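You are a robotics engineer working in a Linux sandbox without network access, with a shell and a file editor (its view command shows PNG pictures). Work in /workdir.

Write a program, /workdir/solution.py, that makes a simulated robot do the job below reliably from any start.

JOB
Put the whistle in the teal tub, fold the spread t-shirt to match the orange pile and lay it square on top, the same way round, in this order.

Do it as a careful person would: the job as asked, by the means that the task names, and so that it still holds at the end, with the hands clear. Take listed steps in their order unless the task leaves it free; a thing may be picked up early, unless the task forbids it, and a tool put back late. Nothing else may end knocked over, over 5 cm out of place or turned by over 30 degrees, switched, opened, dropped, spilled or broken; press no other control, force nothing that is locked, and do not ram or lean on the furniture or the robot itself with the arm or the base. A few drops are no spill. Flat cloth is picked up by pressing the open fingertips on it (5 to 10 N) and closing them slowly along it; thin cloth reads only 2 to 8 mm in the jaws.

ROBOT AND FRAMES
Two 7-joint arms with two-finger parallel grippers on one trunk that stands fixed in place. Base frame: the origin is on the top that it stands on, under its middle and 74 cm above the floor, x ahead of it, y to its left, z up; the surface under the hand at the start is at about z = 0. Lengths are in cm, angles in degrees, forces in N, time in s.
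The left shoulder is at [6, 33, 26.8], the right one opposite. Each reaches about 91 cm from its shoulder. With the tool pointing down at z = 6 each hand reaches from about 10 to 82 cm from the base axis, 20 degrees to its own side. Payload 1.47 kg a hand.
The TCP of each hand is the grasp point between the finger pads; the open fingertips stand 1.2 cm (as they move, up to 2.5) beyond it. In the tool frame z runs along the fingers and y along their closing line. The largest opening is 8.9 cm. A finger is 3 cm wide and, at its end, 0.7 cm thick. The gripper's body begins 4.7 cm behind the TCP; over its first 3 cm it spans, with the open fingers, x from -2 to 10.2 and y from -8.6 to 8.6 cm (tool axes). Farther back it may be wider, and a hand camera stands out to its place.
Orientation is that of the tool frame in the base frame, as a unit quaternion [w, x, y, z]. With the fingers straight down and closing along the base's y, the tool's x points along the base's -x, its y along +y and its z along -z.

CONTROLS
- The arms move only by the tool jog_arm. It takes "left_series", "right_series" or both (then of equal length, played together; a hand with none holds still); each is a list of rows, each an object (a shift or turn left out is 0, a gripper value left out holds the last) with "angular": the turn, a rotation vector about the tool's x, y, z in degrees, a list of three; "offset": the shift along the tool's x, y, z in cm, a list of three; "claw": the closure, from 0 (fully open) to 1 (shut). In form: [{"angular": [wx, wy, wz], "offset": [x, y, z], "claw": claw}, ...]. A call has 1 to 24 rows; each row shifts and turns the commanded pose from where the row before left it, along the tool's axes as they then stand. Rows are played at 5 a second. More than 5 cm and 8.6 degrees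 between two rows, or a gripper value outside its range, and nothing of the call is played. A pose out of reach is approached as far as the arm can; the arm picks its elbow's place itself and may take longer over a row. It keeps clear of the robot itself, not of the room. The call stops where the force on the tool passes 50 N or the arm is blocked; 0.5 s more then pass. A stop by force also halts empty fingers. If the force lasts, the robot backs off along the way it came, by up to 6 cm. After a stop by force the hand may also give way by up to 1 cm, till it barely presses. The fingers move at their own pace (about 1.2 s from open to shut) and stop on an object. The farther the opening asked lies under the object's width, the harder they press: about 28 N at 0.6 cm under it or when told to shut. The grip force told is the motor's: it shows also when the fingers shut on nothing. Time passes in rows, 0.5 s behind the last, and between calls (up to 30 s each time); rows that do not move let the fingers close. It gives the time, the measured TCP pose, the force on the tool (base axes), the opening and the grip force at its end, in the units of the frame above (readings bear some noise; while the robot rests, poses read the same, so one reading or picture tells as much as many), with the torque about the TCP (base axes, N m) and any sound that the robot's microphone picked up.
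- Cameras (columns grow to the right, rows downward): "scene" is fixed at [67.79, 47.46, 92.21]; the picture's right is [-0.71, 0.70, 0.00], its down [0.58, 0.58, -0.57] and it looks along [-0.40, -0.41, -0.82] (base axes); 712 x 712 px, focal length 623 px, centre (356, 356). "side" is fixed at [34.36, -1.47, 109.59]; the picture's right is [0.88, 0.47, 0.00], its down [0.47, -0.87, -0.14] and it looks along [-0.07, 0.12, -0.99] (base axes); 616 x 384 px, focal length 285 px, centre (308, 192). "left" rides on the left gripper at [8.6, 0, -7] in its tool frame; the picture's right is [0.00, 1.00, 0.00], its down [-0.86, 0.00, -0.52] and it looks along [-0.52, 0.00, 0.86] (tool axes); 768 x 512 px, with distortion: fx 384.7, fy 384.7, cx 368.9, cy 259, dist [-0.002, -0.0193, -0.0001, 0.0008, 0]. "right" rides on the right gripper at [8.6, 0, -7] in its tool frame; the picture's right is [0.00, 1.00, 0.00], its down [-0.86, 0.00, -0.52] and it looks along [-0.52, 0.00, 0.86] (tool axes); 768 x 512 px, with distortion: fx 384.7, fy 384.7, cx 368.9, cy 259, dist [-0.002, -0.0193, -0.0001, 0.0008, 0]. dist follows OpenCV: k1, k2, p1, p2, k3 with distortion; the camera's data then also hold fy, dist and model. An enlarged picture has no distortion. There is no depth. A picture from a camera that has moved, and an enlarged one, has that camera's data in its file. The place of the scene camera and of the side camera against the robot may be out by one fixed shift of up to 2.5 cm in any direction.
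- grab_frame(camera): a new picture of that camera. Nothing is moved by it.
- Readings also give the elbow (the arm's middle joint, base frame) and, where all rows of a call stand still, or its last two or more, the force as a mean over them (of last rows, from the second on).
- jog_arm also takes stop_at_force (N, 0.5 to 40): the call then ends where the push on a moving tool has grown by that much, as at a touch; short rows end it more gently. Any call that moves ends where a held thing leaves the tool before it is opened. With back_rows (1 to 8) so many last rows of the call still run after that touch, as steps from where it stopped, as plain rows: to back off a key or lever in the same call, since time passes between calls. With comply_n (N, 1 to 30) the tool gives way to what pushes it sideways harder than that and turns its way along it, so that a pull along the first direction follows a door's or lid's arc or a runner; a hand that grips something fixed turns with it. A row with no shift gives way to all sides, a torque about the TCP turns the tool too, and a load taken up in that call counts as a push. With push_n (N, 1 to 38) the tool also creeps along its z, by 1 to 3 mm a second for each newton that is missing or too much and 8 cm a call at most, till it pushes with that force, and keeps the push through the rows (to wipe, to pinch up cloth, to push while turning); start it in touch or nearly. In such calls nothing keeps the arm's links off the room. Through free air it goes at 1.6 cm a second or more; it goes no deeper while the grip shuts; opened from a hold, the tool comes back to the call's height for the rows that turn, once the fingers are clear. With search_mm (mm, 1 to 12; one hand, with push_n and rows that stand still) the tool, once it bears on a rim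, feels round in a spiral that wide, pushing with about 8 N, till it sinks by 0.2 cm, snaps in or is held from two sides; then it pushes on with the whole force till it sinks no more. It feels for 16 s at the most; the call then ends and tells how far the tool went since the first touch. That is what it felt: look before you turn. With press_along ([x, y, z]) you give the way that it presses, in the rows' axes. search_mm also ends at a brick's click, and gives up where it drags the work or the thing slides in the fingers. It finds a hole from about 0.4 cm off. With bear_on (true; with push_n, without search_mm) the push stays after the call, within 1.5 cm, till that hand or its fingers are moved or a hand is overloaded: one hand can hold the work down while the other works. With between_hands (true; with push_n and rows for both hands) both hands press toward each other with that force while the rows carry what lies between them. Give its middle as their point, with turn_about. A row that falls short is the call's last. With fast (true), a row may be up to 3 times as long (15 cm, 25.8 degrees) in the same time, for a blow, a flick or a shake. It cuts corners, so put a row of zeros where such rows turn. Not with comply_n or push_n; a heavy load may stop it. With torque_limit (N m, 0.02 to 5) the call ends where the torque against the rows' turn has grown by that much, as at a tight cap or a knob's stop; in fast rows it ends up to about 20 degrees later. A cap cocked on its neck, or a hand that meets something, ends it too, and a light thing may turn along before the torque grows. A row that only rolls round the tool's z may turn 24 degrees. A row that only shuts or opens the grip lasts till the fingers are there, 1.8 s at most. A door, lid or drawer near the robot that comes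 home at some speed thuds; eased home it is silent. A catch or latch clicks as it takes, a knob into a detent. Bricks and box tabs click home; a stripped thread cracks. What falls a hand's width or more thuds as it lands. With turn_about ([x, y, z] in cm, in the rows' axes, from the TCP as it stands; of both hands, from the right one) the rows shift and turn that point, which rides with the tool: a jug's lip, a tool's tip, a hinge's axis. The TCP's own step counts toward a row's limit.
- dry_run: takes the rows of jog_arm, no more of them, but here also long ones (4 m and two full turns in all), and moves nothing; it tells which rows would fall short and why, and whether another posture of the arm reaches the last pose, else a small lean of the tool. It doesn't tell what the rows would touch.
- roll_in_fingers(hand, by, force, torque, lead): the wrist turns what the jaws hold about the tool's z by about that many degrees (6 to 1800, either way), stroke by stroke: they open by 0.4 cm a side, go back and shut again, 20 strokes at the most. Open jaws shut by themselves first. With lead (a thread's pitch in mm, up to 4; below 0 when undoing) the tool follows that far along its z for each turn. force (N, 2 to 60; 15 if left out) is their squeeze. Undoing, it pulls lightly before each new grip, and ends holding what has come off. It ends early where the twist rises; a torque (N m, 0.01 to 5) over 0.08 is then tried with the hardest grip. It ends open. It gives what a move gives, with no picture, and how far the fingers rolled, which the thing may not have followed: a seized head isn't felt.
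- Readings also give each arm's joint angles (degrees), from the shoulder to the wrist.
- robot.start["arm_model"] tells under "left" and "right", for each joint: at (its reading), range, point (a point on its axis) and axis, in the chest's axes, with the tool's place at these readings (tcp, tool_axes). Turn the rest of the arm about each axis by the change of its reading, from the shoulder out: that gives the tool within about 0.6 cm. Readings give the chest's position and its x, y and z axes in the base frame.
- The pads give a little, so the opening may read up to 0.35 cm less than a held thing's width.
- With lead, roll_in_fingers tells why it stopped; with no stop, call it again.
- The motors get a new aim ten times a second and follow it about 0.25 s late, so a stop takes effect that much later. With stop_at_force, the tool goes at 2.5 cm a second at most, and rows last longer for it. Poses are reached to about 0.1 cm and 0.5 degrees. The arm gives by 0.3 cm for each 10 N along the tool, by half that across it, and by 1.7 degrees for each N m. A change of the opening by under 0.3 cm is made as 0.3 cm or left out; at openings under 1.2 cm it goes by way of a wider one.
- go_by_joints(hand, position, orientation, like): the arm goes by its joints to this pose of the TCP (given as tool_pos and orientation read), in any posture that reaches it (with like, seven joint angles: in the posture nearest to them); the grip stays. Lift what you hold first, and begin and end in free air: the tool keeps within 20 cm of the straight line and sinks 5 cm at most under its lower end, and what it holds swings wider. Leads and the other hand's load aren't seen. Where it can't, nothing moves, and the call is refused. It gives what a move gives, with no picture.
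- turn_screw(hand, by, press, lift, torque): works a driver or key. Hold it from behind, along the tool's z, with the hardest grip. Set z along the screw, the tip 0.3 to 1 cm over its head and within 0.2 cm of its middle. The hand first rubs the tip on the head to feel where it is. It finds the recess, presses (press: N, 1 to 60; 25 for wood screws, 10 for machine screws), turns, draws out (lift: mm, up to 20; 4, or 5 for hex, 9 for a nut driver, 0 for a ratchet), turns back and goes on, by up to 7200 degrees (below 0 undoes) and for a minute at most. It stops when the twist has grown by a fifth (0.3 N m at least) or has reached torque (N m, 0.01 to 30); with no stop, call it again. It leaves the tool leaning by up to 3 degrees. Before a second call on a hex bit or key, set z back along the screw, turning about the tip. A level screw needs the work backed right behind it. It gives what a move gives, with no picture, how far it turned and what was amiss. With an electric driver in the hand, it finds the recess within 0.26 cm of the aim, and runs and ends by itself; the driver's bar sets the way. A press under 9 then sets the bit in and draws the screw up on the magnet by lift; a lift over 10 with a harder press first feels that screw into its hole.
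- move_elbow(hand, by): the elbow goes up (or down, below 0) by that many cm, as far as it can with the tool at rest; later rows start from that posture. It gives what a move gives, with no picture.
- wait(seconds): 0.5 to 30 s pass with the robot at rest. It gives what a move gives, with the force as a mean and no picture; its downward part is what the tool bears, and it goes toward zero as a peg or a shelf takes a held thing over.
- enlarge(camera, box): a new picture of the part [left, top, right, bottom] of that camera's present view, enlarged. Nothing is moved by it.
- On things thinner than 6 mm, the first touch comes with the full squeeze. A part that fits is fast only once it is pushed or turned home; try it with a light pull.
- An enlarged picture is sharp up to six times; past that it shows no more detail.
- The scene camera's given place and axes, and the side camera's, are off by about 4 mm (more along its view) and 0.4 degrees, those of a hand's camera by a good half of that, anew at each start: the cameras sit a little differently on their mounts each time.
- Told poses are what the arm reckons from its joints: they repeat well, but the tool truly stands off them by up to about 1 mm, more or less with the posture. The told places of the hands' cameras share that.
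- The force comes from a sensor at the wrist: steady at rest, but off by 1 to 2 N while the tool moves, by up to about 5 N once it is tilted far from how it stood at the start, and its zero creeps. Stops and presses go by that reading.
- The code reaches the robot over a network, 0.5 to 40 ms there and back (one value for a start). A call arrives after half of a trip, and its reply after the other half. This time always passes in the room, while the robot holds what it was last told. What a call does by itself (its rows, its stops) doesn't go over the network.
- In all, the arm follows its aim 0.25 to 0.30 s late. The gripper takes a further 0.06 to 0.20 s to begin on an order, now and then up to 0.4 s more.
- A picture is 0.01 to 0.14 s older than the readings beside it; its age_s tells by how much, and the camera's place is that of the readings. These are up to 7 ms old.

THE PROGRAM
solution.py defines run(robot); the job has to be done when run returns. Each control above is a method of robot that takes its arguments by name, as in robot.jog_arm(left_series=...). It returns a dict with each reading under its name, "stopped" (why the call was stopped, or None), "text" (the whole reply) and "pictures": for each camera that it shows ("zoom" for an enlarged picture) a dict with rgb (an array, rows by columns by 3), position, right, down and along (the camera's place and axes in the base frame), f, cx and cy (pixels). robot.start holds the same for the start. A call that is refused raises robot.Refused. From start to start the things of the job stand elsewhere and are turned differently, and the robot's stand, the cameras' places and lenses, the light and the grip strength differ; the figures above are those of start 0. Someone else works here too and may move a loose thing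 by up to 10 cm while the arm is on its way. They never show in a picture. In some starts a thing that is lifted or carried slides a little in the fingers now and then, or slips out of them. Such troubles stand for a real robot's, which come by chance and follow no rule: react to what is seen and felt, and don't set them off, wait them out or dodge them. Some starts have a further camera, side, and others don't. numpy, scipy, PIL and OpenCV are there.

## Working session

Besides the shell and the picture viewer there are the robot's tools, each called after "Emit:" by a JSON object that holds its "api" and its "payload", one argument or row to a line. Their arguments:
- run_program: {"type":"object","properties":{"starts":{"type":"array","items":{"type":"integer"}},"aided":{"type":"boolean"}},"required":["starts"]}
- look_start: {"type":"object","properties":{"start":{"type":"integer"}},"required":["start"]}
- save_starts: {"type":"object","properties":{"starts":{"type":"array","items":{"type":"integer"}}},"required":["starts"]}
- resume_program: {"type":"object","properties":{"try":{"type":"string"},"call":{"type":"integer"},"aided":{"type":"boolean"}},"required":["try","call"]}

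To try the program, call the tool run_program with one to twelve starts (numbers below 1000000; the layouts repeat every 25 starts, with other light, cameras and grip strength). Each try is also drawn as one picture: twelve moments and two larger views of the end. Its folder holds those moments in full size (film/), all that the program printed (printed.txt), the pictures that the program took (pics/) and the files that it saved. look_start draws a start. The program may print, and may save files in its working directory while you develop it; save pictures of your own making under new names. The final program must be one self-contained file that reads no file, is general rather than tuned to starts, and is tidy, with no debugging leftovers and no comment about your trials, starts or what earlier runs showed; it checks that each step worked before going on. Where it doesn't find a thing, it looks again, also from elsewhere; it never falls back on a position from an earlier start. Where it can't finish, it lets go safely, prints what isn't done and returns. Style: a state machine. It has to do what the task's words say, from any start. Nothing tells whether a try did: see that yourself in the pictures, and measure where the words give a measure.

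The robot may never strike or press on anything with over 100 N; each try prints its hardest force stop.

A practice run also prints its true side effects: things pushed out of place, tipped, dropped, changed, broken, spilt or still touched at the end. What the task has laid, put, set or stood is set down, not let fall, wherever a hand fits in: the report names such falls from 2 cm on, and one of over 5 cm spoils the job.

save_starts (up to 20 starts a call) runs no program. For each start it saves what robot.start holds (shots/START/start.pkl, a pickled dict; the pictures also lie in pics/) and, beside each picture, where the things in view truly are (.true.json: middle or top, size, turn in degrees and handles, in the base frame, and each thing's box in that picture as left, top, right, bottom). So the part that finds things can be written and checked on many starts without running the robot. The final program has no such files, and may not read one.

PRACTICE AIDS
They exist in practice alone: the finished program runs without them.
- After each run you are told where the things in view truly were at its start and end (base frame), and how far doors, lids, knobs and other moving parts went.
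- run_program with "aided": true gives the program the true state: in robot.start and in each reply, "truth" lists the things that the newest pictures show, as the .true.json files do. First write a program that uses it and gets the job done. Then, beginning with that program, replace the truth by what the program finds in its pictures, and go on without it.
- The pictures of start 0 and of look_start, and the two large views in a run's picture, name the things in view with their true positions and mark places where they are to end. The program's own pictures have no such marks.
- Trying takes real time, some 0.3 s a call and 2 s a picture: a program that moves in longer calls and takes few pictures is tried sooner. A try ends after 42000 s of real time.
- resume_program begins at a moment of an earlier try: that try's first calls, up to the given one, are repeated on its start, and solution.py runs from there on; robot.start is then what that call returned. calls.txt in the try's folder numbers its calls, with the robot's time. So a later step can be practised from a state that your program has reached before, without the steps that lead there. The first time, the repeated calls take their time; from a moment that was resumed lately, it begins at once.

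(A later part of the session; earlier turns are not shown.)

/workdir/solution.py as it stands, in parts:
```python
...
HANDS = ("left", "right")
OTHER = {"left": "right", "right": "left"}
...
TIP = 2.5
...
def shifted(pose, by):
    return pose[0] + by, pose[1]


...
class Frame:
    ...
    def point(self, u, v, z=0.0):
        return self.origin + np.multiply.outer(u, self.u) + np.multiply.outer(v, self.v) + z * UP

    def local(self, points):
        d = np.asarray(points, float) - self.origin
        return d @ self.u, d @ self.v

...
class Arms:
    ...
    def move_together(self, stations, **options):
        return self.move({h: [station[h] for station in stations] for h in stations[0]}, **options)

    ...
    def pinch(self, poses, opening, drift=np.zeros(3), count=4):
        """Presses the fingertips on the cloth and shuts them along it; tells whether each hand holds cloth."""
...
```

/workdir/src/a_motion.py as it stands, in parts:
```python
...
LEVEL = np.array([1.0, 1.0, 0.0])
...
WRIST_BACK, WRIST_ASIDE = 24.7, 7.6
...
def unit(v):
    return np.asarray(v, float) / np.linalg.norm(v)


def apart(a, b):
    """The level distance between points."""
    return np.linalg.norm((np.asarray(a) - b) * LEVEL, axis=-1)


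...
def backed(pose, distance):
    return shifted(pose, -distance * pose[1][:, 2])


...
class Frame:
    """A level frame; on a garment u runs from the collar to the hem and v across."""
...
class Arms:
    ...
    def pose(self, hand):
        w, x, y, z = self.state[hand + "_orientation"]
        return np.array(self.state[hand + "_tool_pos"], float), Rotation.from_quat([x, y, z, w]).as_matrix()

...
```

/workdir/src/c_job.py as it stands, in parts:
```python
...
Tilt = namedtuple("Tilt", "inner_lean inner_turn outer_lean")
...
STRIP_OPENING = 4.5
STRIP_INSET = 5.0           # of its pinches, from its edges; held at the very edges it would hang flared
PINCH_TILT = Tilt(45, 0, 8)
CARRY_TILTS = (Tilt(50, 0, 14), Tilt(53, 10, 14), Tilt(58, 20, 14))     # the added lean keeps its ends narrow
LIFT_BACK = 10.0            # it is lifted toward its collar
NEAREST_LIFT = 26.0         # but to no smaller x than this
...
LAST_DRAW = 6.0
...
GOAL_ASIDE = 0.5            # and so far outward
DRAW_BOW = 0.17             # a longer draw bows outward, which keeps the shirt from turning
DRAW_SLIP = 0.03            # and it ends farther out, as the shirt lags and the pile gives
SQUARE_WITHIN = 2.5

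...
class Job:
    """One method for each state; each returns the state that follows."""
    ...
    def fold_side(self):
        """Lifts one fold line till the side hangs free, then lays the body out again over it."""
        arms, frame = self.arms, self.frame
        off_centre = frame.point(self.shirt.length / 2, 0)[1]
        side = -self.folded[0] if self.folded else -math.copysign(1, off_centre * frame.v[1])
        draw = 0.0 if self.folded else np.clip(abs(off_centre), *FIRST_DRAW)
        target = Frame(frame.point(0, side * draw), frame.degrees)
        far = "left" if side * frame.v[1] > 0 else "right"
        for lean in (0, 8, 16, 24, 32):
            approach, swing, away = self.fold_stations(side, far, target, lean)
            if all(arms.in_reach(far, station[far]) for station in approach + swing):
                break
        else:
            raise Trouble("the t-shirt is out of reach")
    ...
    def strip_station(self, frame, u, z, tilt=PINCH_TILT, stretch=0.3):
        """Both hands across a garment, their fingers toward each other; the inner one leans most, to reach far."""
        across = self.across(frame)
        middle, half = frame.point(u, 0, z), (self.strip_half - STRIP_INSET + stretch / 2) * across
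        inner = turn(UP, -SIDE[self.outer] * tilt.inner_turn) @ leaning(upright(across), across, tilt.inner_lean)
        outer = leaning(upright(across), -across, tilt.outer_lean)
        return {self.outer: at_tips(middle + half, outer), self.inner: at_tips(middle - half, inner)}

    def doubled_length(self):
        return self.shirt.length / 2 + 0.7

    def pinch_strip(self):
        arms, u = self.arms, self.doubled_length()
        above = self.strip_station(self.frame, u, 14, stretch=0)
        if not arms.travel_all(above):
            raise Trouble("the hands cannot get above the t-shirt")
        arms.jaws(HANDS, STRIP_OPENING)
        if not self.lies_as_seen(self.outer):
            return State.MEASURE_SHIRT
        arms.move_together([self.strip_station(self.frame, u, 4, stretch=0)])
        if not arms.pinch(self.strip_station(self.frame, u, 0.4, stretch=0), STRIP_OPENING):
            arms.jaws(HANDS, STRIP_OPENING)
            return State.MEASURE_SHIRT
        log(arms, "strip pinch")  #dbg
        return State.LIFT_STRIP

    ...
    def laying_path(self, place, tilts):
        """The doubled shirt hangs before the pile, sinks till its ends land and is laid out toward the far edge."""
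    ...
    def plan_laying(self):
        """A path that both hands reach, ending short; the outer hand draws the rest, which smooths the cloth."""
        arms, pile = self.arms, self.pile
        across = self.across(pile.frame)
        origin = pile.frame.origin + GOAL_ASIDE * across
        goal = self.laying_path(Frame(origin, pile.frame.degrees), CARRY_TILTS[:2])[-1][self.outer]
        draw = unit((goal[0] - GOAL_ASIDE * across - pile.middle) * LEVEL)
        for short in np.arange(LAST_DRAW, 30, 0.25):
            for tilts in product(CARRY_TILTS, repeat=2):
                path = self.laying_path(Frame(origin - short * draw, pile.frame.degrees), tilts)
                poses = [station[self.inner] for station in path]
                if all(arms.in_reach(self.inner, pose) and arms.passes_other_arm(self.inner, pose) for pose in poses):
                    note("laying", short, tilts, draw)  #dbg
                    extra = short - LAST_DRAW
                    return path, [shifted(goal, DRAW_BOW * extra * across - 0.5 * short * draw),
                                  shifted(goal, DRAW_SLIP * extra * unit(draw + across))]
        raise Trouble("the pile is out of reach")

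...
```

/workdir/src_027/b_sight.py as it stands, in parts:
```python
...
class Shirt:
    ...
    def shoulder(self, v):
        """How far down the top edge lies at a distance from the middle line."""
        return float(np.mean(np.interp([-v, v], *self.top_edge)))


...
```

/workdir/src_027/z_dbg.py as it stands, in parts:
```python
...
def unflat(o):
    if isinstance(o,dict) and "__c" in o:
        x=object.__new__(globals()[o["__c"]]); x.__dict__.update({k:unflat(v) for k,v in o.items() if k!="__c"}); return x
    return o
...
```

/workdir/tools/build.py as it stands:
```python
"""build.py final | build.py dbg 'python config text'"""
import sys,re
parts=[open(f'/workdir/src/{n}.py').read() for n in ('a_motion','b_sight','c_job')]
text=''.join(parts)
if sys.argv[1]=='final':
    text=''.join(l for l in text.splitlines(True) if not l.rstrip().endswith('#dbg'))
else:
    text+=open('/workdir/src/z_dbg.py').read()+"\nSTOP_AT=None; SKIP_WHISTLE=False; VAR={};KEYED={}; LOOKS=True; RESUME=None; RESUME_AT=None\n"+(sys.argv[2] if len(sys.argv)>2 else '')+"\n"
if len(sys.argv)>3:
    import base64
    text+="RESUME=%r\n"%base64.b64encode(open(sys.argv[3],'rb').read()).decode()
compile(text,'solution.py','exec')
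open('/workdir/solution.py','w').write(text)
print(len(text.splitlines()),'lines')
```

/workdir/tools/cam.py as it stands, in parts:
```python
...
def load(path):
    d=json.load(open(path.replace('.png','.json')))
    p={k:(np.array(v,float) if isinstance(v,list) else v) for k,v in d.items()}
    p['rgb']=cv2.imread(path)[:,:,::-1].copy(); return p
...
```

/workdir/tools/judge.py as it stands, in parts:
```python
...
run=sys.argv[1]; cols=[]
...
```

View /workdir/view/j.png

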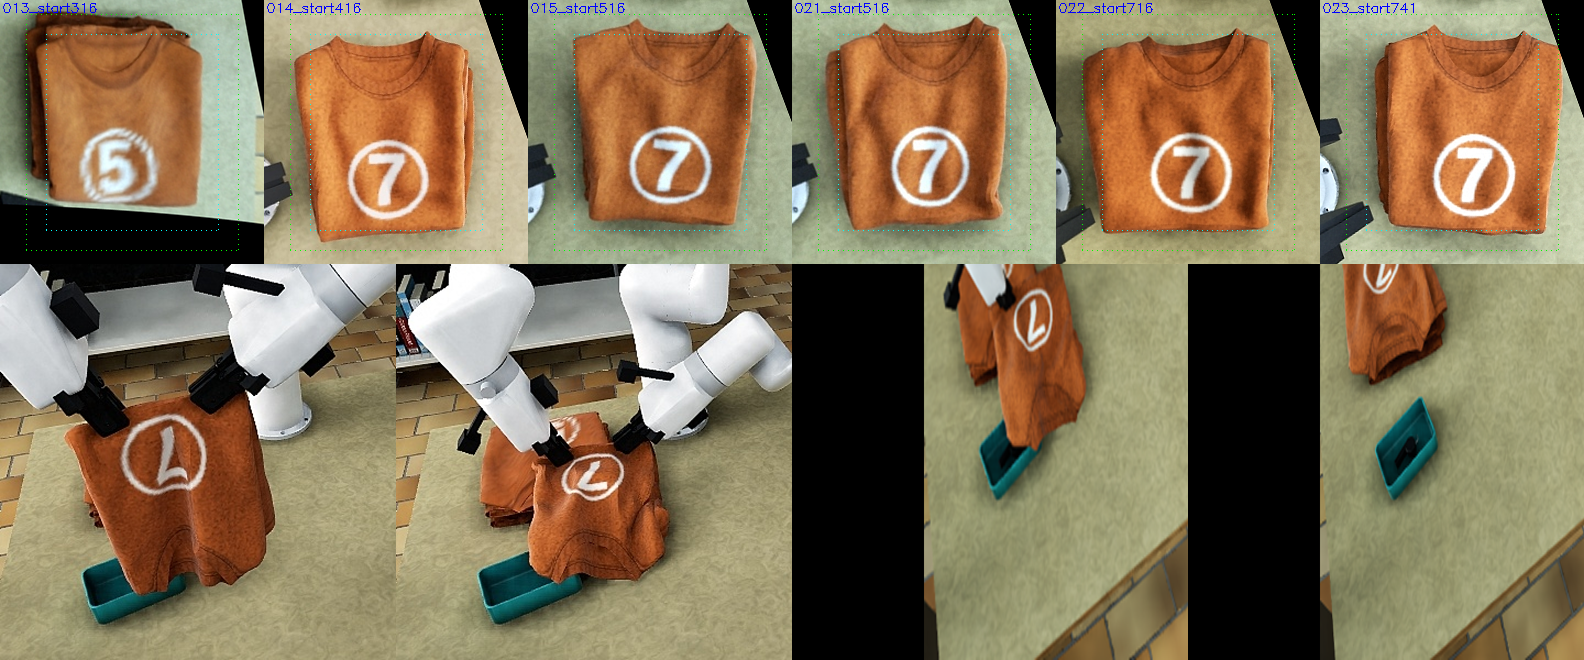

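```bash
cd /workdir && cat tools/laytest.py | head -30; cat > /tmp/l16.py <<'E'
import sys,pickle,subprocess,os
os.chdir('/tmp')
src=''.join(open(f'/workdir/src/{n}.py').read() for n in ('a_motion','b_sight','c_job','z_dbg'))
exec(src); note=lambda *a:None
class R: start=pickle.load(open('/workdir/shots/16/start.pkl','rb'))
j=Job(R); name,d,sh=pickle.load(open('/workdir/runs/021_start516/job_066_CARRY_STRIP.pkl','rb')); j.__dict__.update({k:unflat(v) for k,v in d.items()})
print(j.arms.shoulder, sh)
arms,pile=j.arms,j.pile
across=j.across(pile.frame); origin=pile.frame.origin+GOAL_ASIDE*across
goal=j.laying_path(Frame(origin,pile.frame.degrees),CARRY_TILTS[:2])[-1][j.outer]
draw=unit((goal[0]-GOAL_ASIDE*across-pile.middle)*LEVEL)
def clear(pose):
    wrist=backed(pose,WRIST_BACK)[0]; links=np.vstack([np.linspace(arms.shoulder['left'],wrist,40),np.linspace(wrist,pose[0],20)]); return apart(links,arms.shoulder['right']).min()
def span(pose):
    p,axes=pose; t=p-WRIST_BACK*axes[:,2]-arms.shoulder['left']; a=t@axes[:,2]; return math.hypot(a,np.linalg.norm(t-a*axes[:,2])-WRIST_ASIDE)
for t in [Tilt(50,0,14),Tilt(53,10,14),Tilt(58,20,14),Tilt(62,20,14),Tilt(62,30,14),Tilt(66,30,14),Tilt(66,40,14)]:
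    print(t,end=': ')
    for short in (6,9,12,15,18):
        path=j.laying_path(Frame(origin-short*draw,pile.frame.degrees),(t,t))
        print(short,'span %.1f/%.1f clear %.1f |'%(span(path[0]['left']),span(path[-1]['left']),min(clear(s['left']) for s in path)),end=' ')
    print()
note=print; j.plan_laying()
E
python3 /tmp/l16.py
```

```text
import sys,json,pickle,os
os.chdir('/tmp')
exec(open('/workdir/solution.py').read())
if len(sys.argv)>1: exec(sys.argv[1])
LAST=[]
def note(*a): LAST[:]=a
for L in range(25):
    class R: start=pickle.load(open(f'/workdir/shots/{L}/start.pkl','rb'))
    t=[]
    for c in ('scene','side','left','right'):
        f=f'/workdir/shots/{L}/pics/000_{c}.true.json'
        if os.path.exists(f):
            d=json.load(open(f)); t=t+(d['things'] if isinstance(d,dict) else d)
    tb=[x for x in t if x['name']=='teal tub']
    if not tb: print(L,'no tub'); continue
    tb=tb[0]; c=tb.get('centre',tb.get('top'))
    P=max([x for x in t if x['name']=='folded orange t-shirt' and 'centre' in x],key=lambda x:x['centre'][2])
    j=Job(R); j.outer,j.inner=HANDS if P['centre'][1]>0 else HANDS[::-1]
    F=Frame(c,tb['yaw']); j.tub=Box(np.array([F.point(a*6.05,b*3.8) for a in(1,-1) for b in(1,-1)]))
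    deg=wrap(2*(P['yaw']-90))/2+(180 if L==16 else 0)
    p=object.__new__(Pile); p.length,p.width,p.top=24.0,21.2,4.3; p.middle=vec(*P['centre'][:2]); p.frame=Frame(p.middle-12*heading(deg),deg); j.pile=p
    class S: length=49.8
    j.shirt=S; j.strip_half=10.2; j.folded=[1,-1]
    path,goal=j.plan_laying(); hang=j.doubled_length()-STRIP_OPENING/2
    tips=[np.mean([st[h][0]+TIP*st[h][1][:,2] for h in HANDS],0) for st in path]
    best=99
    for a in np.linspace(0,1,60):
        m=tips[0]+(tips[1]-tips[0])*a; z=max(m[2]-hang,0); pts=m+np.linspace(-12,12,25)[:,None]*p.frame.v
        u,v=j.tub.frame.local(pts); d=np.hypot(np.maximum(abs(u)-6.05,0),np.maximum(abs(v)-3.8,0)).min()
        best=min(best,math.hypot(d,max(z-4,0)))
{'left': array([ 6.  , 33.  , 26.78]), 'right': array([  6.  , -33.  ,  26.78])} {'left': array([ 6. , 33. , 26.8]), 'right': array([  6. , -33. ,  26.8])}
Tilt(inner_lean=50, inner_turn=0, outer_lean=14): 6 span 65.7/57.1 clear 3.2 | 9 span 65.6/55.9 clear 5.9 | 12 span 65.5/54.8 clear 8.6 | 15 span 65.6/53.8 clear 11.3 | 18 span 65.8/52.9 clear 14.0 | 
Tilt(inner_lean=53, inner_turn=10, outer_lean=14): 6 span 64.0/56.8 clear 0.5 | 9 span 63.7/55.5 clear 3.4 | 12 span 63.6/54.3 clear 6.3 | 15 span 63.6/53.3 clear 9.2 | 18 span 63.7/52.3 clear 12.0 | 
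Tilt(inner_lean=58, inner_turn=20, outer_lean=14): 6 span 62.4/56.7 clear 1.2 | 9 span 62.0/55.3 clear 1.0 | 12 span 61.8/54.1 clear 3.8 | 15 span 61.6/53.0 clear 6.8 | 18 span 61.6/52.0 clear 9.8 | 
Tilt(inner_lean=62, inner_turn=20, outer_lean=14): 6 span 61.5/56.3 clear 1.3 | 9 span 61.1/55.0 clear 0.8 | 12 span 60.8/53.8 clear 3.8 | 15 span 60.7/52.7 clear 6.8 | 18 span 60.7/51.8 clear 9.7 | 
Tilt(inner_lean=62, inner_turn=30, outer_lean=14): 6 span 61.9/57.3 clear 4.0 | 9 span 61.4/55.9 clear 1.0 | 12 span 61.0/54.5 clear 1.2 | 15 span 60.7/53.3 clear 4.2 | 18 span 60.6/52.2 clear 7.2 | 
Tilt(inner_lean=66, inner_turn=30, outer_lean=14): 6 span 61.1/57.0 clear 4.0 | 9 span 60.6/55.5 clear 1.1 | 12 span 60.2/54.2 clear 1.2 | 15 span 59.9/53.0 clear 4.2 | 18 span 59.8/51.9 clear 7.2 | 
Tilt(inner_lean=66, inner_turn=40, outer_lean=14): 6 span 62.0/58.9 clear 0.7 | 9 span 61.4/57.3 clear 3.3 | 12 span 60.9/55.7 clear 0.7 | 15 span 60.5/54.3 clear 1.4 | 18 span 60.3/53.0 clear 4.4 | 
laying 17.0 (Tilt(inner_lean=53, inner_turn=10, outer_lean=14), Tilt(inner_lean=50, inner_turn=0, outer_lean=14)) [-0.8838993  -0.46767726  0.        ]
```

```bash
cd /workdir && sed -i 's/^for t in .*/for t in [Tilt(50,-10,14),Tilt(50,-20,14),Tilt(55,-20,14),Tilt(50,-30,14),Tilt(55,-30,14),Tilt(55,-40,14),Tilt(40,-20,14),Tilt(40,-30,14)]:/; s/for short in (6,9,12,15,18)/for short in (6,8,10,12,14)/' /tmp/l16.py && python3 /tmp/l16.py | sed 's/inner_//g; s/, outer_lean=14//'
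```

```text
{'left': array([ 6.  , 33.  , 26.78]), 'right': array([  6.  , -33.  ,  26.78])} {'left': array([ 6. , 33. , 26.8]), 'right': array([  6. , -33. ,  26.8])}
Tilt(lean=50, turn=-10): 6 span 67.0/57.3 clear 5.8 | 8 span 67.0/56.5 clear 7.4 | 10 span 67.0/55.8 clear 9.0 | 12 span 67.1/55.1 clear 10.6 | 14 span 67.2/54.5 clear 12.3 | 
Tilt(lean=50, turn=-20): 6 span 68.9/58.0 clear 8.2 | 8 span 69.0/57.3 clear 9.6 | 10 span 69.1/56.6 clear 11.0 | 12 span 69.2/56.0 clear 12.4 | 14 span 69.4/55.5 clear 13.8 | 
Tilt(lean=55, turn=-20): 6 span 67.6/57.2 clear 8.2 | 8 span 67.6/56.5 clear 9.6 | 10 span 67.7/55.8 clear 11.0 | 12 span 67.9/55.3 clear 12.4 | 14 span 68.1/54.7 clear 13.8 | 
Tilt(lean=50, turn=-30): 6 span 71.4/59.2 clear 10.4 | 8 span 71.5/58.6 clear 11.5 | 10 span 71.6/58.0 clear 12.6 | 12 span 71.8/57.5 clear 13.7 | 14 span 72.1/57.1 clear 14.8 | 
Tilt(lean=55, turn=-30): 6 span 70.2/58.4 clear 10.4 | 8 span 70.3/57.8 clear 11.5 | 10 span 70.5/57.3 clear 12.6 | 12 span 70.7/56.8 clear 13.7 | 14 span 71.0/56.3 clear 14.8 | 
Tilt(lean=55, turn=-40): 6 span 73.3/60.4 clear 12.3 | 8 span 73.5/59.8 clear 13.1 | 10 span 73.7/59.4 clear 13.9 | 12 span 74.0/59.0 clear 14.7 | 14 span 74.3/58.6 clear 15.5 | 
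Tilt(lean=40, turn=-20): 6 span 71.9/60.0 clear 8.2 | 8 span 71.9/59.3 clear 9.6 | 10 span 71.9/58.7 clear 11.0 | 12 span 72.0/58.1 clear 12.4 | 14 span 72.2/57.5 clear 13.8 | 
Tilt(lean=40, turn=-30): 6 span 73.9/61.2 clear 10.4 | 8 span 74.0/60.5 clear 11.5 | 10 span 74.1/59.9 clear 12.6 | 12 span 74.2/59.4 clear 13.7 | 14 span 74.4/58.9 clear 14.8 | 
laying 17.0 (Tilt(lean=53, turn=10), Tilt(lean=50, turn=0, outer_lean=14)) [-0.8838993  -0.46767726  0.        ]
```

```bash
cd /workdir; python3 tools/build.py dbg 'CARRY_TILTS=CARRY_TILTS+(Tilt(50,-15,14),Tilt(50,-30,14))' runs/021_start516/job_066_CARRY_STRIP.pkl
```

```text
1384 lines
```

Emit:
{"api": "resume_program", "payload": {
  "try": "031_start766",
  "call": 95
}}

```text
start 766: the program ran to its end; ended at 164 s after 23 calls; force stops 0; side effects: none; picture: runs/032_start766/film.png
truly, at the start (base frame, cm): whistle middle [37.8, 27.3, 0.9], turned -135.0 degrees; teal tub top [39.6, -58.1, 0.4], turned -77.0 degrees; orange t-shirt middle [31.4, -6.7, 0.2], its own corners (two of the hem, then the upper outer ends) [[5.2, 11.1, 0.2], [5.7, -25.3, 0.3], [44.5, -33.9, 0.3], [43.7, 21.0, 0.3]], the middle of its top edge [53.8, -6.3, 0.2], 100% lying open; teal tub middle [39.6, -58.1, 2.0], turned -77.0 degrees; folded orange t-shirt middle [14.5, -55.3, 3.1], turned -89.0 degrees; folded orange t-shirt middle [15.3, -54.8, 1.0], turned -91.0 degrees
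truly, at the end (base frame, cm): whistle middle [40.0, -58.7, 1.3], turned 116.0 degrees; teal tub top [39.6, -58.1, 0.4], turned -77.0 degrees; orange t-shirt middle [14.4, -55.6, 5.3], its own corners (two of the hem, then the upper outer ends) [[25.5, -47.0, 4.6], [24.5, -59.2, 5.2], [21.1, -52.9, 6.1], [20.8, -51.5, 5.1]], the middle of its top edge [26.3, -56.2, 4.1], 30% lying open; folded orange t-shirt middle [14.5, -55.3, 3.1], turned -89.0 degrees; folded orange t-shirt middle [15.3, -54.8, 1.0], turned -91.0 degrees; teal tub middle [39.6, -58.1, 2.0], turned -77.0 degrees
Not done: the whistle is not in the tub.
```

```bash
cd /workdir && python3 -c "
import pickle; print('saved whistle_in_tub =', pickle.load(open('runs/021_start516/job_066_CARRY_STRIP.pkl','rb'))[1]['whistle_in_tub'])"; grep -E "laying|laid|stack|!!" runs/032_start766/log.txt | cut -c1-230; python3 tools/meas.py 032 | cut -c1-120 | head -1; cat > tools/l16.py <<'E'
"""l16.py RUNDIR... : hanging, laid and end views of resumed tries"""
import sys,glob,subprocess,cv2,numpy as np
rows=[]
for d in sys.argv[1:]:
    d=glob.glob(f'/workdir/runs/{d}*')[0]
    subprocess.run(['python3','/workdir/tools/judge.py','x',d]); top=cv2.imread('/workdir/view/j.png')[:264,:264]
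    b=[cv2.resize(cv2.imread(glob.glob(d+f'/s_*_{t}_scene.jpg')[-1])[220:540,0:320],(330,330),interpolation=cv2.INTER_CUBIC) for t in('over','laid')]
    rows.append(np.hstack(b+[cv2.resize(top,(330,330))]))
cv2.imwrite('/workdir/view/j.png',np.vstack(rows))
E
python3 tools/l16.py 032
```

```text
saved whistle_in_tub = False
laying 10.75 (Tilt(inner_lean=53, inner_turn=10, outer_lean=14), Tilt(inner_lean=50, inner_turn=-30, outer_lean=14)) [-0.88, -0.47, 0.0]
[4] laid t=144.2 real=318 l [14.2,-45.1,8.6] F[1.0,-0.2,0.8] w0.53 J[46,70,51,77,-16,14,-48] | r [14.1,-55.9,8.4] F[0.1,0.6,0.6] w0.68 J[-36,-25,-40,161,-14,53,28]
!! dry left hand would fall short: row 1, 2 (row 1: the arm would meet the robot's body; short by 3.1 cm and 0.0 degrees; another posture of the arm reaches the last pose)
!! refused right [14.4, -39.2, 18.5] [-0.02, 0.68, -0.73] [0.02, -0.73, -0.68]
stack 3.3 0.95 0.68 -0.86 1.35
766 max 23.7 mid 22.6 fold 20.3 len 25.7 | in 1.0 out 1.2 near 1.1 far 0.2 |  10.75 
```

View /workdir/view/j.png

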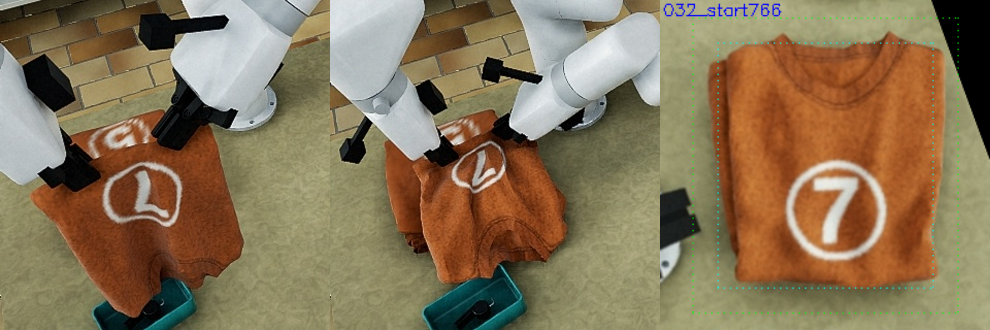

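```bash
cd /workdir && cp -r src src_031 && python3 - <<'E'
p='src/c_job.py'; s=open(p).read()
def rep(a,b):
    global s
    assert s.count(a)==1,a
    s=s.replace(a,b)
rep('''PINCH_TILT = Tilt(45, 0, 8)
CARRY_TILTS = (Tilt(50, 0, 14), Tilt(53, 10, 14), Tilt(58, 20, 14))     # the added lean keeps its ends narrow
''','''PINCH_SLANT = 1.4           # of the line between them, since the lower half trails inward on the pile
PINCH_TILT = Tilt(45, 0, 8)
CARRY_TILTS = (Tilt(50, 0, 14),                         # the added lean keeps the hanging ends narrow
               Tilt(53, 10, 14), Tilt(58, 20, 14),      # these reach farther
               Tilt(50, -15, 14), Tilt(50, -30, 14))    # these keep the wrist off the other arm's foot
''')
rep('''DRAW_SLIP = 0.03            # and it ends farther out, as the shirt lags and the pile gives
''','')
rep('''                    extra = short - LAST_DRAW
                    return path, [shifted(goal, DRAW_BOW * extra * across - 0.5 * short * draw),
                                  shifted(goal, DRAW_SLIP * extra * unit(draw + across))]
''','''                    return path, [shifted(goal, DRAW_BOW * (short - LAST_DRAW) * across - 0.5 * short * draw), goal]
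''')
rep('''        arms, u = self.arms, self.doubled_length()
        above = self.strip_station(self.frame, u, 14, stretch=0)
''','''        arms, frame = self.arms, self.frame
        line = Frame(frame.point(self.doubled_length(), 0), frame.degrees - PINCH_SLANT * self.across(frame) @ frame.v)
        above, near, down = (self.strip_station(line, 0, z, stretch=0) for z in (14, 4, 0.4))
''')
rep('''        arms.move_together([self.strip_station(self.frame, u, 4, stretch=0)])
        if not arms.pinch(self.strip_station(self.frame, u, 0.4, stretch=0), STRIP_OPENING):
''','''        arms.move_together([near])
        if not arms.pinch(down, STRIP_OPENING):
''')
open(p,'w').write(s)
E
python3 tools/build.py dbg '' && python3 tools/laytest.py 2>&1 | cut -c1-130 | sed 's/inner_//g; s/, outer_lean=14//g' | awk 'NR<=25' | cut -c1-100; python3 - <<'E'
import os; os.chdir('/tmp')
exec(open('/workdir/solution.py').read())
for outer,deg in(('left',5),('right',181)):
    j=object.__new__(Job); j.outer=outer; j.inner=OTHER[outer]; j.strip_half=10.1; f=Frame((10,0),deg)
    line=Frame(f.point(25,0),f.degrees-PINCH_SLANT*j.across(f)@f.v); st=j.strip_station(line,0,.4,stretch=0)
    print(outer,{h:round(float(f.local(st[h][0]+TIP*st[h][1][:,2])[0]),2) for h in HANDS})
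E
python3 tools/build.py final; awk 'length>120' solution.py; grep -c dbg solution.py; cp solution.py final_033.py
```

```text
1384 lines
0 pile [45.5, 45.3] 1 tub [22.6, 46.7] 73.0 short 6.0 (Tilt(lean=50, turn=0), Tilt(lean=50, inner
1 pile [45.5, 35.3] 1 tub [23.4, 35.2] 95.0 short 6.0 (Tilt(lean=50, turn=0), Tilt(lean=50, inner
2 pile [45.5, 45.3] 1 tub [21.4, 35.6] 76.0 short 6.0 (Tilt(lean=50, turn=0), Tilt(lean=50, inner
3 pile [45.5, 40.3] 1 tub [18.5, 38.7] 108.0 short 6.0 (Tilt(lean=50, turn=0), Tilt(lean=50, inne
4 pile [45.5, 45.3] 1 tub [19.6, 35.3] 93.0 short 6.0 (Tilt(lean=50, turn=0), Tilt(lean=50, inner
5 pile [45.5, 45.3] 1 tub [14.4, 46.4] 76.0 short 6.0 (Tilt(lean=50, turn=0), Tilt(lean=50, inner
6 pile [45.5, 45.3] 1 tub [18.1, 48.2] 126.0 short 6.0 (Tilt(lean=50, turn=0), Tilt(lean=50, inne
7 pile [45.5, 55.3] 1 tub [19.0, 48.1] 108.0 short 10.0 (Tilt(lean=50, turn=0), Tilt(lean=58, inn
8 pile [45.5, 35.3] 1 tub [21.3, 30.9] 80.0 short 6.0 (Tilt(lean=50, turn=0), Tilt(lean=50, inner
9 pile [45.5, 45.3] 1 tub [22.6, 34.9] 90.0 short 6.0 (Tilt(lean=50, turn=0), Tilt(lean=50, inner
10 pile [45.5, 45.3] 1 tub [25.0, 38.5] 89.0 short 6.0 (Tilt(lean=50, turn=0), Tilt(lean=50, inne
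11 pile [45.5, 45.3] 1 tub [20.2, 38.9] 103.0 short 6.0 (Tilt(lean=50, turn=0), Tilt(lean=50, inn
12 pile [45.5, 45.3] 1 tub [19.5, 38.6] 107.0 short 6.0 (Tilt(lean=50, turn=0), Tilt(lean=50, inn
13 pile [45.5, 35.3] 1 tub [22.0, 32.2] 85.0 short 6.0 (Tilt(lean=50, turn=0), Tilt(lean=50, inne
14 pile [45.5, 45.3] 1 tub [15.4, 46.4] 102.0 short 6.0 (Tilt(lean=50, turn=0), Tilt(lean=50, inn
15 pile [45.5, 35.3] 1 tub [20.2, 37.4] 117.0 short 6.0 (Tilt(lean=50, turn=0), Tilt(lean=50, inn
16 pile [14.5, -55.3] 181 tub [39.6, -58.1] -77.0 short 11.75 (Tilt(lean=53, turn=10), Tilt(lean=
17 pile [45.5, 55.3] 1 tub [13.8, 46.8] 117.0 short 10.0 (Tilt(lean=50, turn=0), Tilt(lean=58, in
18 pile [45.5, 55.3] 1 tub [15.7, 46.0] 105.0 short 10.0 (Tilt(lean=50, turn=0), Tilt(lean=58, in
19 pile [45.5, 45.3] 1 tub [21.4, 48.5] 70.0 short 6.0 (Tilt(lean=50, turn=0), Tilt(lean=50, inne
20 pile [45.5, 45.3] 1 tub [21.6, 39.2] 112.0 short 6.0 (Tilt(lean=50, turn=0), Tilt(lean=50, inn
21 pile [45.5, 55.3] 1 tub [13.5, 49.6] 120.0 short 10.0 (Tilt(lean=50, turn=0), Tilt(lean=58, in
22 pile [45.5, 55.3] 1 tub [21.0, 49.7] 104.0 short 10.0 (Tilt(lean=50, turn=0), Tilt(lean=58, in
23 pile [45.5, 55.3] 1 tub [18.2, 58.1] 99.0 short 10.0 (Tilt(lean=50, turn=0), Tilt(lean=58, inn
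24 pile [45.5, 55.3] 1 tub [13.7, 54.1] 60.0 short 10.0 (Tilt(lean=50, turn=0), Tilt(lean=58, inn
left {'left': 25.12, 'right': 24.9}
right {'left': 24.9, 'right': 25.12}
1277 lines
0
```

Emit:
{"api": "run_program", "payload": {
  "starts": [775,776,777,782,784,785,788,791,792,797,798,816]
}}

```text
start 775: the program ran to its end; ended at 142 s after 93 calls; force stops 0; side effects: none; picture: runs/033_start775/film.png
truly, at the start (base frame, cm): whistle middle [51.2, -26.0, 0.9], turned -80.0 degrees; teal tub top [22.6, 46.7, 0.4], turned 73.0 degrees; orange t-shirt middle [31.9, 0.7, 0.2], its own corners (two of the hem, then the upper outer ends) [[60.1, -13.8, 0.2], [55.1, 22.3, 0.3], [15.6, 26.1, 0.3], [23.1, -28.2, 0.3]], the middle of its top edge [9.7, -2.4, 0.2], 100% lying open; folded orange t-shirt middle [45.5, 45.3, 3.1], turned 91.0 degrees; folded orange t-shirt middle [44.7, 44.8, 1.0], turned 89.0 degrees; teal tub middle [22.6, 46.7, 2.0], turned 73.0 degrees
truly, at the end (base frame, cm): whistle middle [21.8, 45.9, 1.3], turned 67.0 degrees; teal tub top [22.6, 46.7, 0.4], turned 73.0 degrees; orange t-shirt middle [46.0, 46.0, 5.5], its own corners (two of the hem, then the upper outer ends) [[33.7, 39.9, 4.8], [35.7, 51.1, 4.7], [40.5, 42.6, 6.1], [41.0, 45.5, 4.8]], the middle of its top edge [34.1, 47.4, 4.3], 28% lying open; folded orange t-shirt middle [45.5, 45.3, 3.1], turned 91.0 degrees; folded orange t-shirt middle [44.7, 44.8, 1.0], turned 89.0 degrees; teal tub middle [22.6, 46.7, 2.0], turned 73.0 degrees

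start 776: the program ran to its end; ended at 145 s after 102 calls; force stops 0; side effects: none; picture: runs/033_start776/film.png
truly, at the start (base frame, cm): whistle middle [28.8, -39.4, 0.9], turned -95.0 degrees; teal tub top [23.4, 35.2, 0.4], turned 95.0 degrees; orange t-shirt middle [36.6, -8.7, 0.2], its own corners (two of the hem, then the upper outer ends) [[63.7, -25.2, 0.2], [61.3, 11.2, 0.3], [22.1, 17.9, 0.3], [25.8, -36.9, 0.3]], the middle of its top edge [14.2, -10.1, 0.2], 100% lying open; folded orange t-shirt middle [45.5, 35.3, 3.1], turned 91.0 degrees; folded orange t-shirt middle [44.7, 34.8, 1.0], turned 89.0 degrees; teal tub middle [23.4, 35.2, 2.0], turned 95.0 degrees
truly, at the end (base frame, cm): whistle middle [22.5, 35.1, 1.3], turned 4.0 degrees; teal tub top [23.4, 35.2, 0.4], turned 95.0 degrees; orange t-shirt middle [45.6, 35.6, 5.4], its own corners (two of the hem, then the upper outer ends) [[33.5, 29.6, 4.7], [35.3, 40.3, 4.7], [39.9, 32.5, 4.7], [40.3, 38.7, 6.5]], the middle of its top edge [33.9, 35.5, 4.3], 28% lying open; folded orange t-shirt middle [45.5, 35.3, 3.1], turned 91.0 degrees; folded orange t-shirt middle [44.7, 34.8, 1.0], turned 89.0 degrees; teal tub middle [23.4, 35.2, 2.0], turned 95.0 degrees

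start 777: the program ran to its end; ended at 184 s after 127 calls; force stops 0; side effects: none; picture: runs/033_start777/film.png
truly, at the start (base frame, cm): whistle middle [22.9, -32.4, 0.9], turned -12.0 degrees; teal tub top [21.4, 35.6, 0.4], turned 76.0 degrees; orange t-shirt middle [34.1, 0.9, 0.2], its own corners (two of the hem, then the upper outer ends) [[61.3, -15.5, 0.2], [58.7, 20.9, 0.3], [19.5, 27.4, 0.3], [23.3, -27.3, 0.3]], the middle of its top edge [11.7, -0.6, 0.2], 100% lying open; folded orange t-shirt middle [45.5, 45.3, 3.1], turned 91.0 degrees; folded orange t-shirt middle [44.7, 44.8, 1.0], turned 89.0 degrees; teal tub middle [21.4, 35.6, 2.0], turned 76.0 degrees
truly, at the end (base frame, cm): whistle middle [20.7, 35.7, 1.3], turned 81.0 degrees; teal tub top [21.3, 35.7, 0.4], turned 76.0 degrees; orange t-shirt middle [46.5, 46.2, 5.4], its own corners (two of the hem, then the upper outer ends) [[35.2, 38.4, 4.8], [34.2, 51.9, 4.9], [42.5, 41.3, 5.4], [41.1, 44.8, 5.0]], the middle of its top edge [34.0, 46.4, 4.3], 28% lying open; folded orange t-shirt middle [45.5, 45.3, 3.1], turned 91.0 degrees; folded orange t-shirt middle [44.7, 44.8, 1.0], turned 89.0 degrees; teal tub middle [21.3, 35.7, 2.0], turned 76.0 degrees

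start 782: the program ran to its end; ended at 145 s after 93 calls; force stops 0; side effects: none; picture: runs/033_start782/film.png
truly, at the start (base frame, cm): whistle middle [39.6, -29.4, 0.9], turned -129.0 degrees; teal tub top [19.0, 48.1, 0.4], turned 108.0 degrees; orange t-shirt middle [32.6, 6.3, 0.2], its own corners (two of the hem, then the upper outer ends) [[60.1, -9.5, 0.2], [56.8, 26.8, 0.3], [17.5, 32.5, 0.3], [22.5, -22.2, 0.3]], the middle of its top edge [10.3, 4.3, 0.2], 100% lying open; folded orange t-shirt middle [45.5, 55.3, 3.1], turned 91.0 degrees; teal tub middle [19.0, 48.1, 2.0], turned 108.0 degrees; folded orange t-shirt middle [44.7, 54.8, 1.0], turned 89.0 degrees
truly, at the end (base frame, cm): whistle middle [18.8, 47.1, 1.3], turned 97.0 degrees; teal tub top [19.1, 48.2, 0.4], turned 108.0 degrees; orange t-shirt middle [46.3, 54.9, 5.4], its own corners (two of the hem, then the upper outer ends) [[33.0, 48.1, 5.0], [35.4, 59.6, 5.2], [42.4, 50.4, 5.7], [41.1, 55.3, 5.0]], the middle of its top edge [34.5, 54.4, 4.9], 27% lying open; folded orange t-shirt middle [45.6, 55.3, 3.1], turned 91.0 degrees; folded orange t-shirt middle [44.7, 54.8, 1.0], turned 89.0 degrees; teal tub middle [19.1, 48.2, 2.0], turned 108.0 degrees

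start 784: the program ran to its end; ended at 170 s after 114 calls; force stops 0; side effects: none; picture: runs/033_start784/film.png
truly, at the start (base frame, cm): whistle middle [31.8, -31.1, 0.9], turned 133.0 degrees; teal tub top [22.6, 34.9, 0.4], turned 90.0 degrees; orange t-shirt middle [30.0, 2.1, 0.2], its own corners (two of the hem, then the upper outer ends) [[56.4, -15.5, 0.2], [55.5, 21.0, 0.3], [16.7, 29.1, 0.9], [18.0, -25.7, 0.3]], the middle of its top edge [7.6, 1.5, 0.2], 100% lying open; teal tub middle [22.6, 34.9, 2.0], turned 90.0 degrees; folded orange t-shirt middle [45.5, 45.3, 3.1], turned 91.0 degrees; folded orange t-shirt middle [44.7, 44.8, 1.0], turned 89.0 degrees
truly, at the end (base frame, cm): whistle middle [22.1, 38.5, 1.3], turned -113.0 degrees; teal tub top [23.0, 37.6, 0.4], turned 95.0 degrees; orange t-shirt middle [46.4, 45.7, 5.6], its own corners (two of the hem, then the upper outer ends) [[35.0, 41.4, 4.6], [37.1, 48.5, 4.8], [42.3, 42.6, 6.1], [41.3, 48.3, 5.8]], the middle of its top edge [34.0, 45.6, 4.3], 27% lying open; folded orange t-shirt middle [45.6, 45.3, 3.1], turned 91.0 degrees; folded orange t-shirt middle [44.7, 44.8, 1.0], turned 89.0 degrees; teal tub middle [23.0, 37.6, 2.0], turned 95.0 degrees

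start 785: the program ran to its end; ended at 133 s after 91 calls; force stops 0; side effects: none; picture: runs/033_start785/film.png
truly, at the start (base frame, cm): whistle middle [41.6, -30.4, 0.9], turned 39.0 degrees; teal tub top [25.0, 38.5, 0.4], turned 89.0 degrees; orange t-shirt middle [33.1, -4.4, 0.2], its own corners (two of the hem, then the upper outer ends) [[59.2, -22.5, 0.2], [59.0, 14.0, 0.3], [20.3, 23.0, 0.3], [20.6, -31.9, 0.3]], the middle of its top edge [10.7, -4.5, 0.2], 100% lying open; folded orange t-shirt middle [45.5, 45.3, 3.1], turned 91.0 degrees; teal tub middle [25.0, 38.5, 2.0], turned 89.0 degrees; folded orange t-shirt middle [44.7, 44.8, 1.0], turned 89.0 degrees
truly, at the end (base frame, cm): whistle middle [25.0, 39.2, 1.3], turned -116.0 degrees; teal tub top [25.0, 38.5, 0.4], turned 89.0 degrees; orange t-shirt middle [45.9, 46.1, 5.5], its own corners (two of the hem, then the upper outer ends) [[33.6, 42.1, 4.6], [34.6, 49.9, 5.1], [42.0, 45.8, 5.5], [41.0, 50.7, 6.1]], the middle of its top edge [33.9, 46.2, 4.3], 26% lying open; folded orange t-shirt middle [45.5, 45.3, 3.1], turned 91.0 degrees; folded orange t-shirt middle [44.7, 44.8, 1.0], turned 89.0 degrees; teal tub middle [25.0, 38.5, 2.0], turned 89.0 degrees
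Stopped in CHECK_STACK: the hand cannot get clear of the pile.
Not done: the t-shirt does not lie folded on the pile.

start 788: the program ran to its end; ended at 168 s after 114 calls; force stops 0; side effects: none; picture: runs/033_start788/film.png
truly, at the start (base frame, cm): whistle middle [36.5, -38.6, 0.9], turned -19.0 degrees; teal tub top [22.0, 32.2, 0.4], turned 85.0 degrees; orange t-shirt middle [35.4, -7.3, 0.2], its own corners (two of the hem, then the upper outer ends) [[61.9, -24.8, 0.2], [60.8, 11.7, 0.3], [21.9, 19.7, 0.3], [23.5, -35.1, 0.3]], the middle of its top edge [13.0, -8.0, 0.2], 100% lying open; folded orange t-shirt middle [45.5, 35.3, 3.1], turned 91.0 degrees; folded orange t-shirt middle [44.7, 34.8, 1.0], turned 89.0 degrees; teal tub middle [22.0, 32.2, 2.0], turned 85.0 degrees
truly, at the end (base frame, cm): whistle middle [20.6, 32.2, 1.3], turned -78.0 degrees; teal tub top [22.0, 32.2, 0.4], turned 85.0 degrees; orange t-shirt middle [46.1, 36.1, 5.6], its own corners (two of the hem, then the upper outer ends) [[33.4, 30.0, 4.8], [35.5, 39.6, 4.9], [41.8, 34.7, 5.1], [41.2, 40.6, 6.3]], the middle of its top edge [34.3, 36.3, 4.3], 28% lying open; folded orange t-shirt middle [45.5, 35.3, 3.1], turned 91.0 degrees; folded orange t-shirt middle [44.7, 34.8, 1.0], turned 89.0 degrees; teal tub middle [22.0, 32.2, 2.0], turned 85.0 degrees

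start 791: the program ran to its end; ended at 151 s after 105 calls; force stops 0; side effects: none; picture: runs/033_start791/film.png
truly, at the start (base frame, cm): whistle middle [37.8, 27.3, 0.9], turned -135.0 degrees; teal tub top [39.6, -58.1, 0.4], turned -77.0 degrees; orange t-shirt middle [31.4, -6.7, 0.2], its own corners (two of the hem, then the upper outer ends) [[5.2, 11.1, 0.2], [5.7, -25.3, 0.3], [44.5, -33.9, 0.3], [43.7, 21.0, 0.3]], the middle of its top edge [53.8, -6.3, 0.2], 100% lying open; teal tub middle [39.6, -58.1, 2.0], turned -77.0 degrees; folded orange t-shirt middle [14.5, -55.3, 3.1], turned -89.0 degrees; folded orange t-shirt middle [15.3, -54.8, 1.0], turned -91.0 degrees
truly, at the end (base frame, cm): whistle middle [40.0, -58.6, 1.3], turned 116.0 degrees; teal tub top [39.6, -58.1, 0.4], turned -77.0 degrees; orange t-shirt middle [14.0, -55.0, 5.3], its own corners (two of the hem, then the upper outer ends) [[25.1, -46.5, 4.9], [24.5, -59.6, 5.1], [20.0, -52.5, 6.4], [20.0, -50.0, 4.6]], the middle of its top edge [26.1, -55.3, 4.3], 29% lying open; folded orange t-shirt middle [14.5, -55.3, 3.1], turned -89.0 degrees; folded orange t-shirt middle [15.3, -54.8, 1.0], turned -91.0 degrees

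start 792: the program ran to its end; ended at 143 s after 94 calls; force stops 0; side effects: none; picture: runs/033_start792/film.png
truly, at the start (base frame, cm): whistle middle [43.6, -24.4, 0.9], turned 88.0 degrees; teal tub top [13.8, 46.8, 0.4], turned 117.0 degrees; orange t-shirt middle [31.9, 7.0, 0.2], its own corners (two of the hem, then the upper outer ends) [[54.4, -15.3, 0.2], [60.6, 20.6, 0.3], [24.0, 36.2, 0.3], [14.8, -17.9, 0.3]], the middle of its top edge [9.8, 10.8, 0.2], 100% lying open; folded orange t-shirt middle [45.5, 55.3, 3.1], turned 91.0 degrees; folded orange t-shirt middle [44.7, 54.8, 1.0], turned 89.0 degrees; teal tub middle [13.8, 46.8, 2.0], turned 117.0 degrees
truly, at the end (base frame, cm): whistle middle [12.5, 46.8, 1.3], turned -52.0 degrees; teal tub top [13.7, 47.2, 0.4], turned 115.0 degrees; orange t-shirt middle [45.8, 55.6, 5.4], its own corners (two of the hem, then the upper outer ends) [[34.2, 49.9, 4.8], [34.9, 57.6, 5.0], [40.7, 51.5, 6.5], [40.7, 52.6, 5.2]], the middle of its top edge [33.9, 56.9, 4.6], 27% lying open; folded orange t-shirt middle [45.6, 55.3, 3.1], turned 91.0 degrees; folded orange t-shirt middle [44.7, 54.8, 1.0], turned 89.0 degrees; teal tub middle [13.7, 47.2, 2.0], turned 115.0 degrees

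start 797: the program ran to its end; ended at 166 s after 113 calls; force stops 0; side effects: none; picture: runs/033_start797/film.png
truly, at the start (base frame, cm): whistle middle [21.5, -28.8, 0.9], turned -116.0 degrees; teal tub top [21.0, 49.7, 0.4], turned 104.0 degrees; orange t-shirt middle [33.4, 5.8, 0.2], its own corners (two of the hem, then the upper outer ends) [[60.3, -11.1, 0.2], [58.4, 25.3, 0.3], [19.3, 32.5, 0.3], [22.1, -22.3, 0.3]], the middle of its top edge [11.0, 4.6, 0.2], 100% lying open; folded orange t-shirt middle [45.5, 55.3, 3.1], turned 91.0 degrees; folded orange t-shirt middle [44.7, 54.8, 1.0], turned 89.0 degrees; teal tub middle [21.0, 49.7, 2.0], turned 104.0 degrees
truly, at the end (base frame, cm): whistle middle [20.9, 49.2, 1.3], turned 113.0 degrees; teal tub top [21.0, 49.7, 0.4], turned 104.0 degrees; orange t-shirt middle [45.8, 55.4, 5.3], its own corners (two of the hem, then the upper outer ends) [[34.4, 47.0, 5.1], [35.3, 59.3, 5.1], [39.7, 51.0, 5.1], [41.2, 57.1, 4.7]], the middle of its top edge [33.7, 55.9, 4.2], 29% lying open; folded orange t-shirt middle [45.5, 55.3, 3.1], turned 91.0 degrees; folded orange t-shirt middle [44.7, 54.8, 1.0], turned 89.0 degrees; teal tub middle [21.0, 49.7, 2.0], turned 104.0 degrees

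start 798: the program ran to its end; ended at 153 s after 99 calls; force stops 0; side effects: none; picture: runs/033_start798/film.png
truly, at the start (base frame, cm): whistle middle [26.8, -28.4, 0.9], turned -151.0 degrees; teal tub top [18.2, 58.1, 0.4], turned 99.0 degrees; orange t-shirt middle [36.1, 11.1, 0.2], its own corners (two of the hem, then the upper outer ends) [[64.2, -3.8, 0.2], [59.6, 32.4, 0.3], [20.1, 36.7, 0.3], [27.0, -17.7, 0.3]], the middle of its top edge [13.9, 8.3, 0.2], 100% lying open; folded orange t-shirt middle [45.5, 55.3, 3.1], turned 91.0 degrees; folded orange t-shirt middle [44.7, 54.8, 1.0], turned 89.0 degrees; teal tub middle [18.2, 58.1, 2.0], turned 99.0 degrees
truly, at the end (base frame, cm): whistle middle [18.2, 58.6, 1.3], turned -82.0 degrees; teal tub top [18.2, 58.1, 0.4], turned 99.0 degrees; orange t-shirt middle [46.6, 55.8, 5.4], its own corners (two of the hem, then the upper outer ends) [[35.5, 47.6, 5.1], [36.7, 57.9, 5.5], [41.8, 52.4, 5.1], [41.6, 55.2, 6.4]], the middle of its top edge [34.1, 57.0, 4.3], 28% lying open; folded orange t-shirt middle [45.6, 55.3, 3.1], turned 91.0 degrees; folded orange t-shirt middle [44.7, 54.8, 1.0], turned 89.0 degrees; teal tub middle [18.2, 58.1, 2.0], turned 99.0 degrees

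start 816: the program ran to its end; ended at 156 s after 107 calls; force stops 0; side effects: none; picture: runs/033_start816/film.png
truly, at the start (base frame, cm): whistle middle [37.8, 27.3, 0.9], turned -135.0 degrees; teal tub top [39.6, -58.1, 0.4], turned -77.0 degrees; orange t-shirt middle [31.4, -6.7, 0.2], its own corners (two of the hem, then the upper outer ends) [[5.2, 11.1, 0.2], [5.7, -25.3, 0.3], [44.5, -33.9, 0.3], [43.7, 21.0, 0.3]], the middle of its top edge [53.8, -6.3, 0.2], 100% lying open; teal tub middle [39.6, -58.1, 2.0], turned -77.0 degrees; folded orange t-shirt middle [14.5, -55.3, 3.1], turned -89.0 degrees; folded orange t-shirt middle [15.3, -54.8, 1.0], turned -91.0 degrees
truly, at the end (base frame, cm): whistle middle [40.0, -58.5, 1.3], turned 115.0 degrees; teal tub top [39.6, -58.1, 0.4], turned -77.0 degrees; orange t-shirt middle [13.7, -54.8, 5.3], its own corners (two of the hem, then the upper outer ends) [[25.5, -47.4, 3.6], [23.4, -57.2, 5.3], [18.4, -50.2, 5.8], [20.0, -52.1, 4.9]], the middle of its top edge [25.6, -55.5, 3.8], 27% lying open; folded orange t-shirt middle [12.5, -56.6, 3.1], turned -87.0 degrees; folded orange t-shirt middle [14.5, -55.3, 1.0], turned -91.0 degrees
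```

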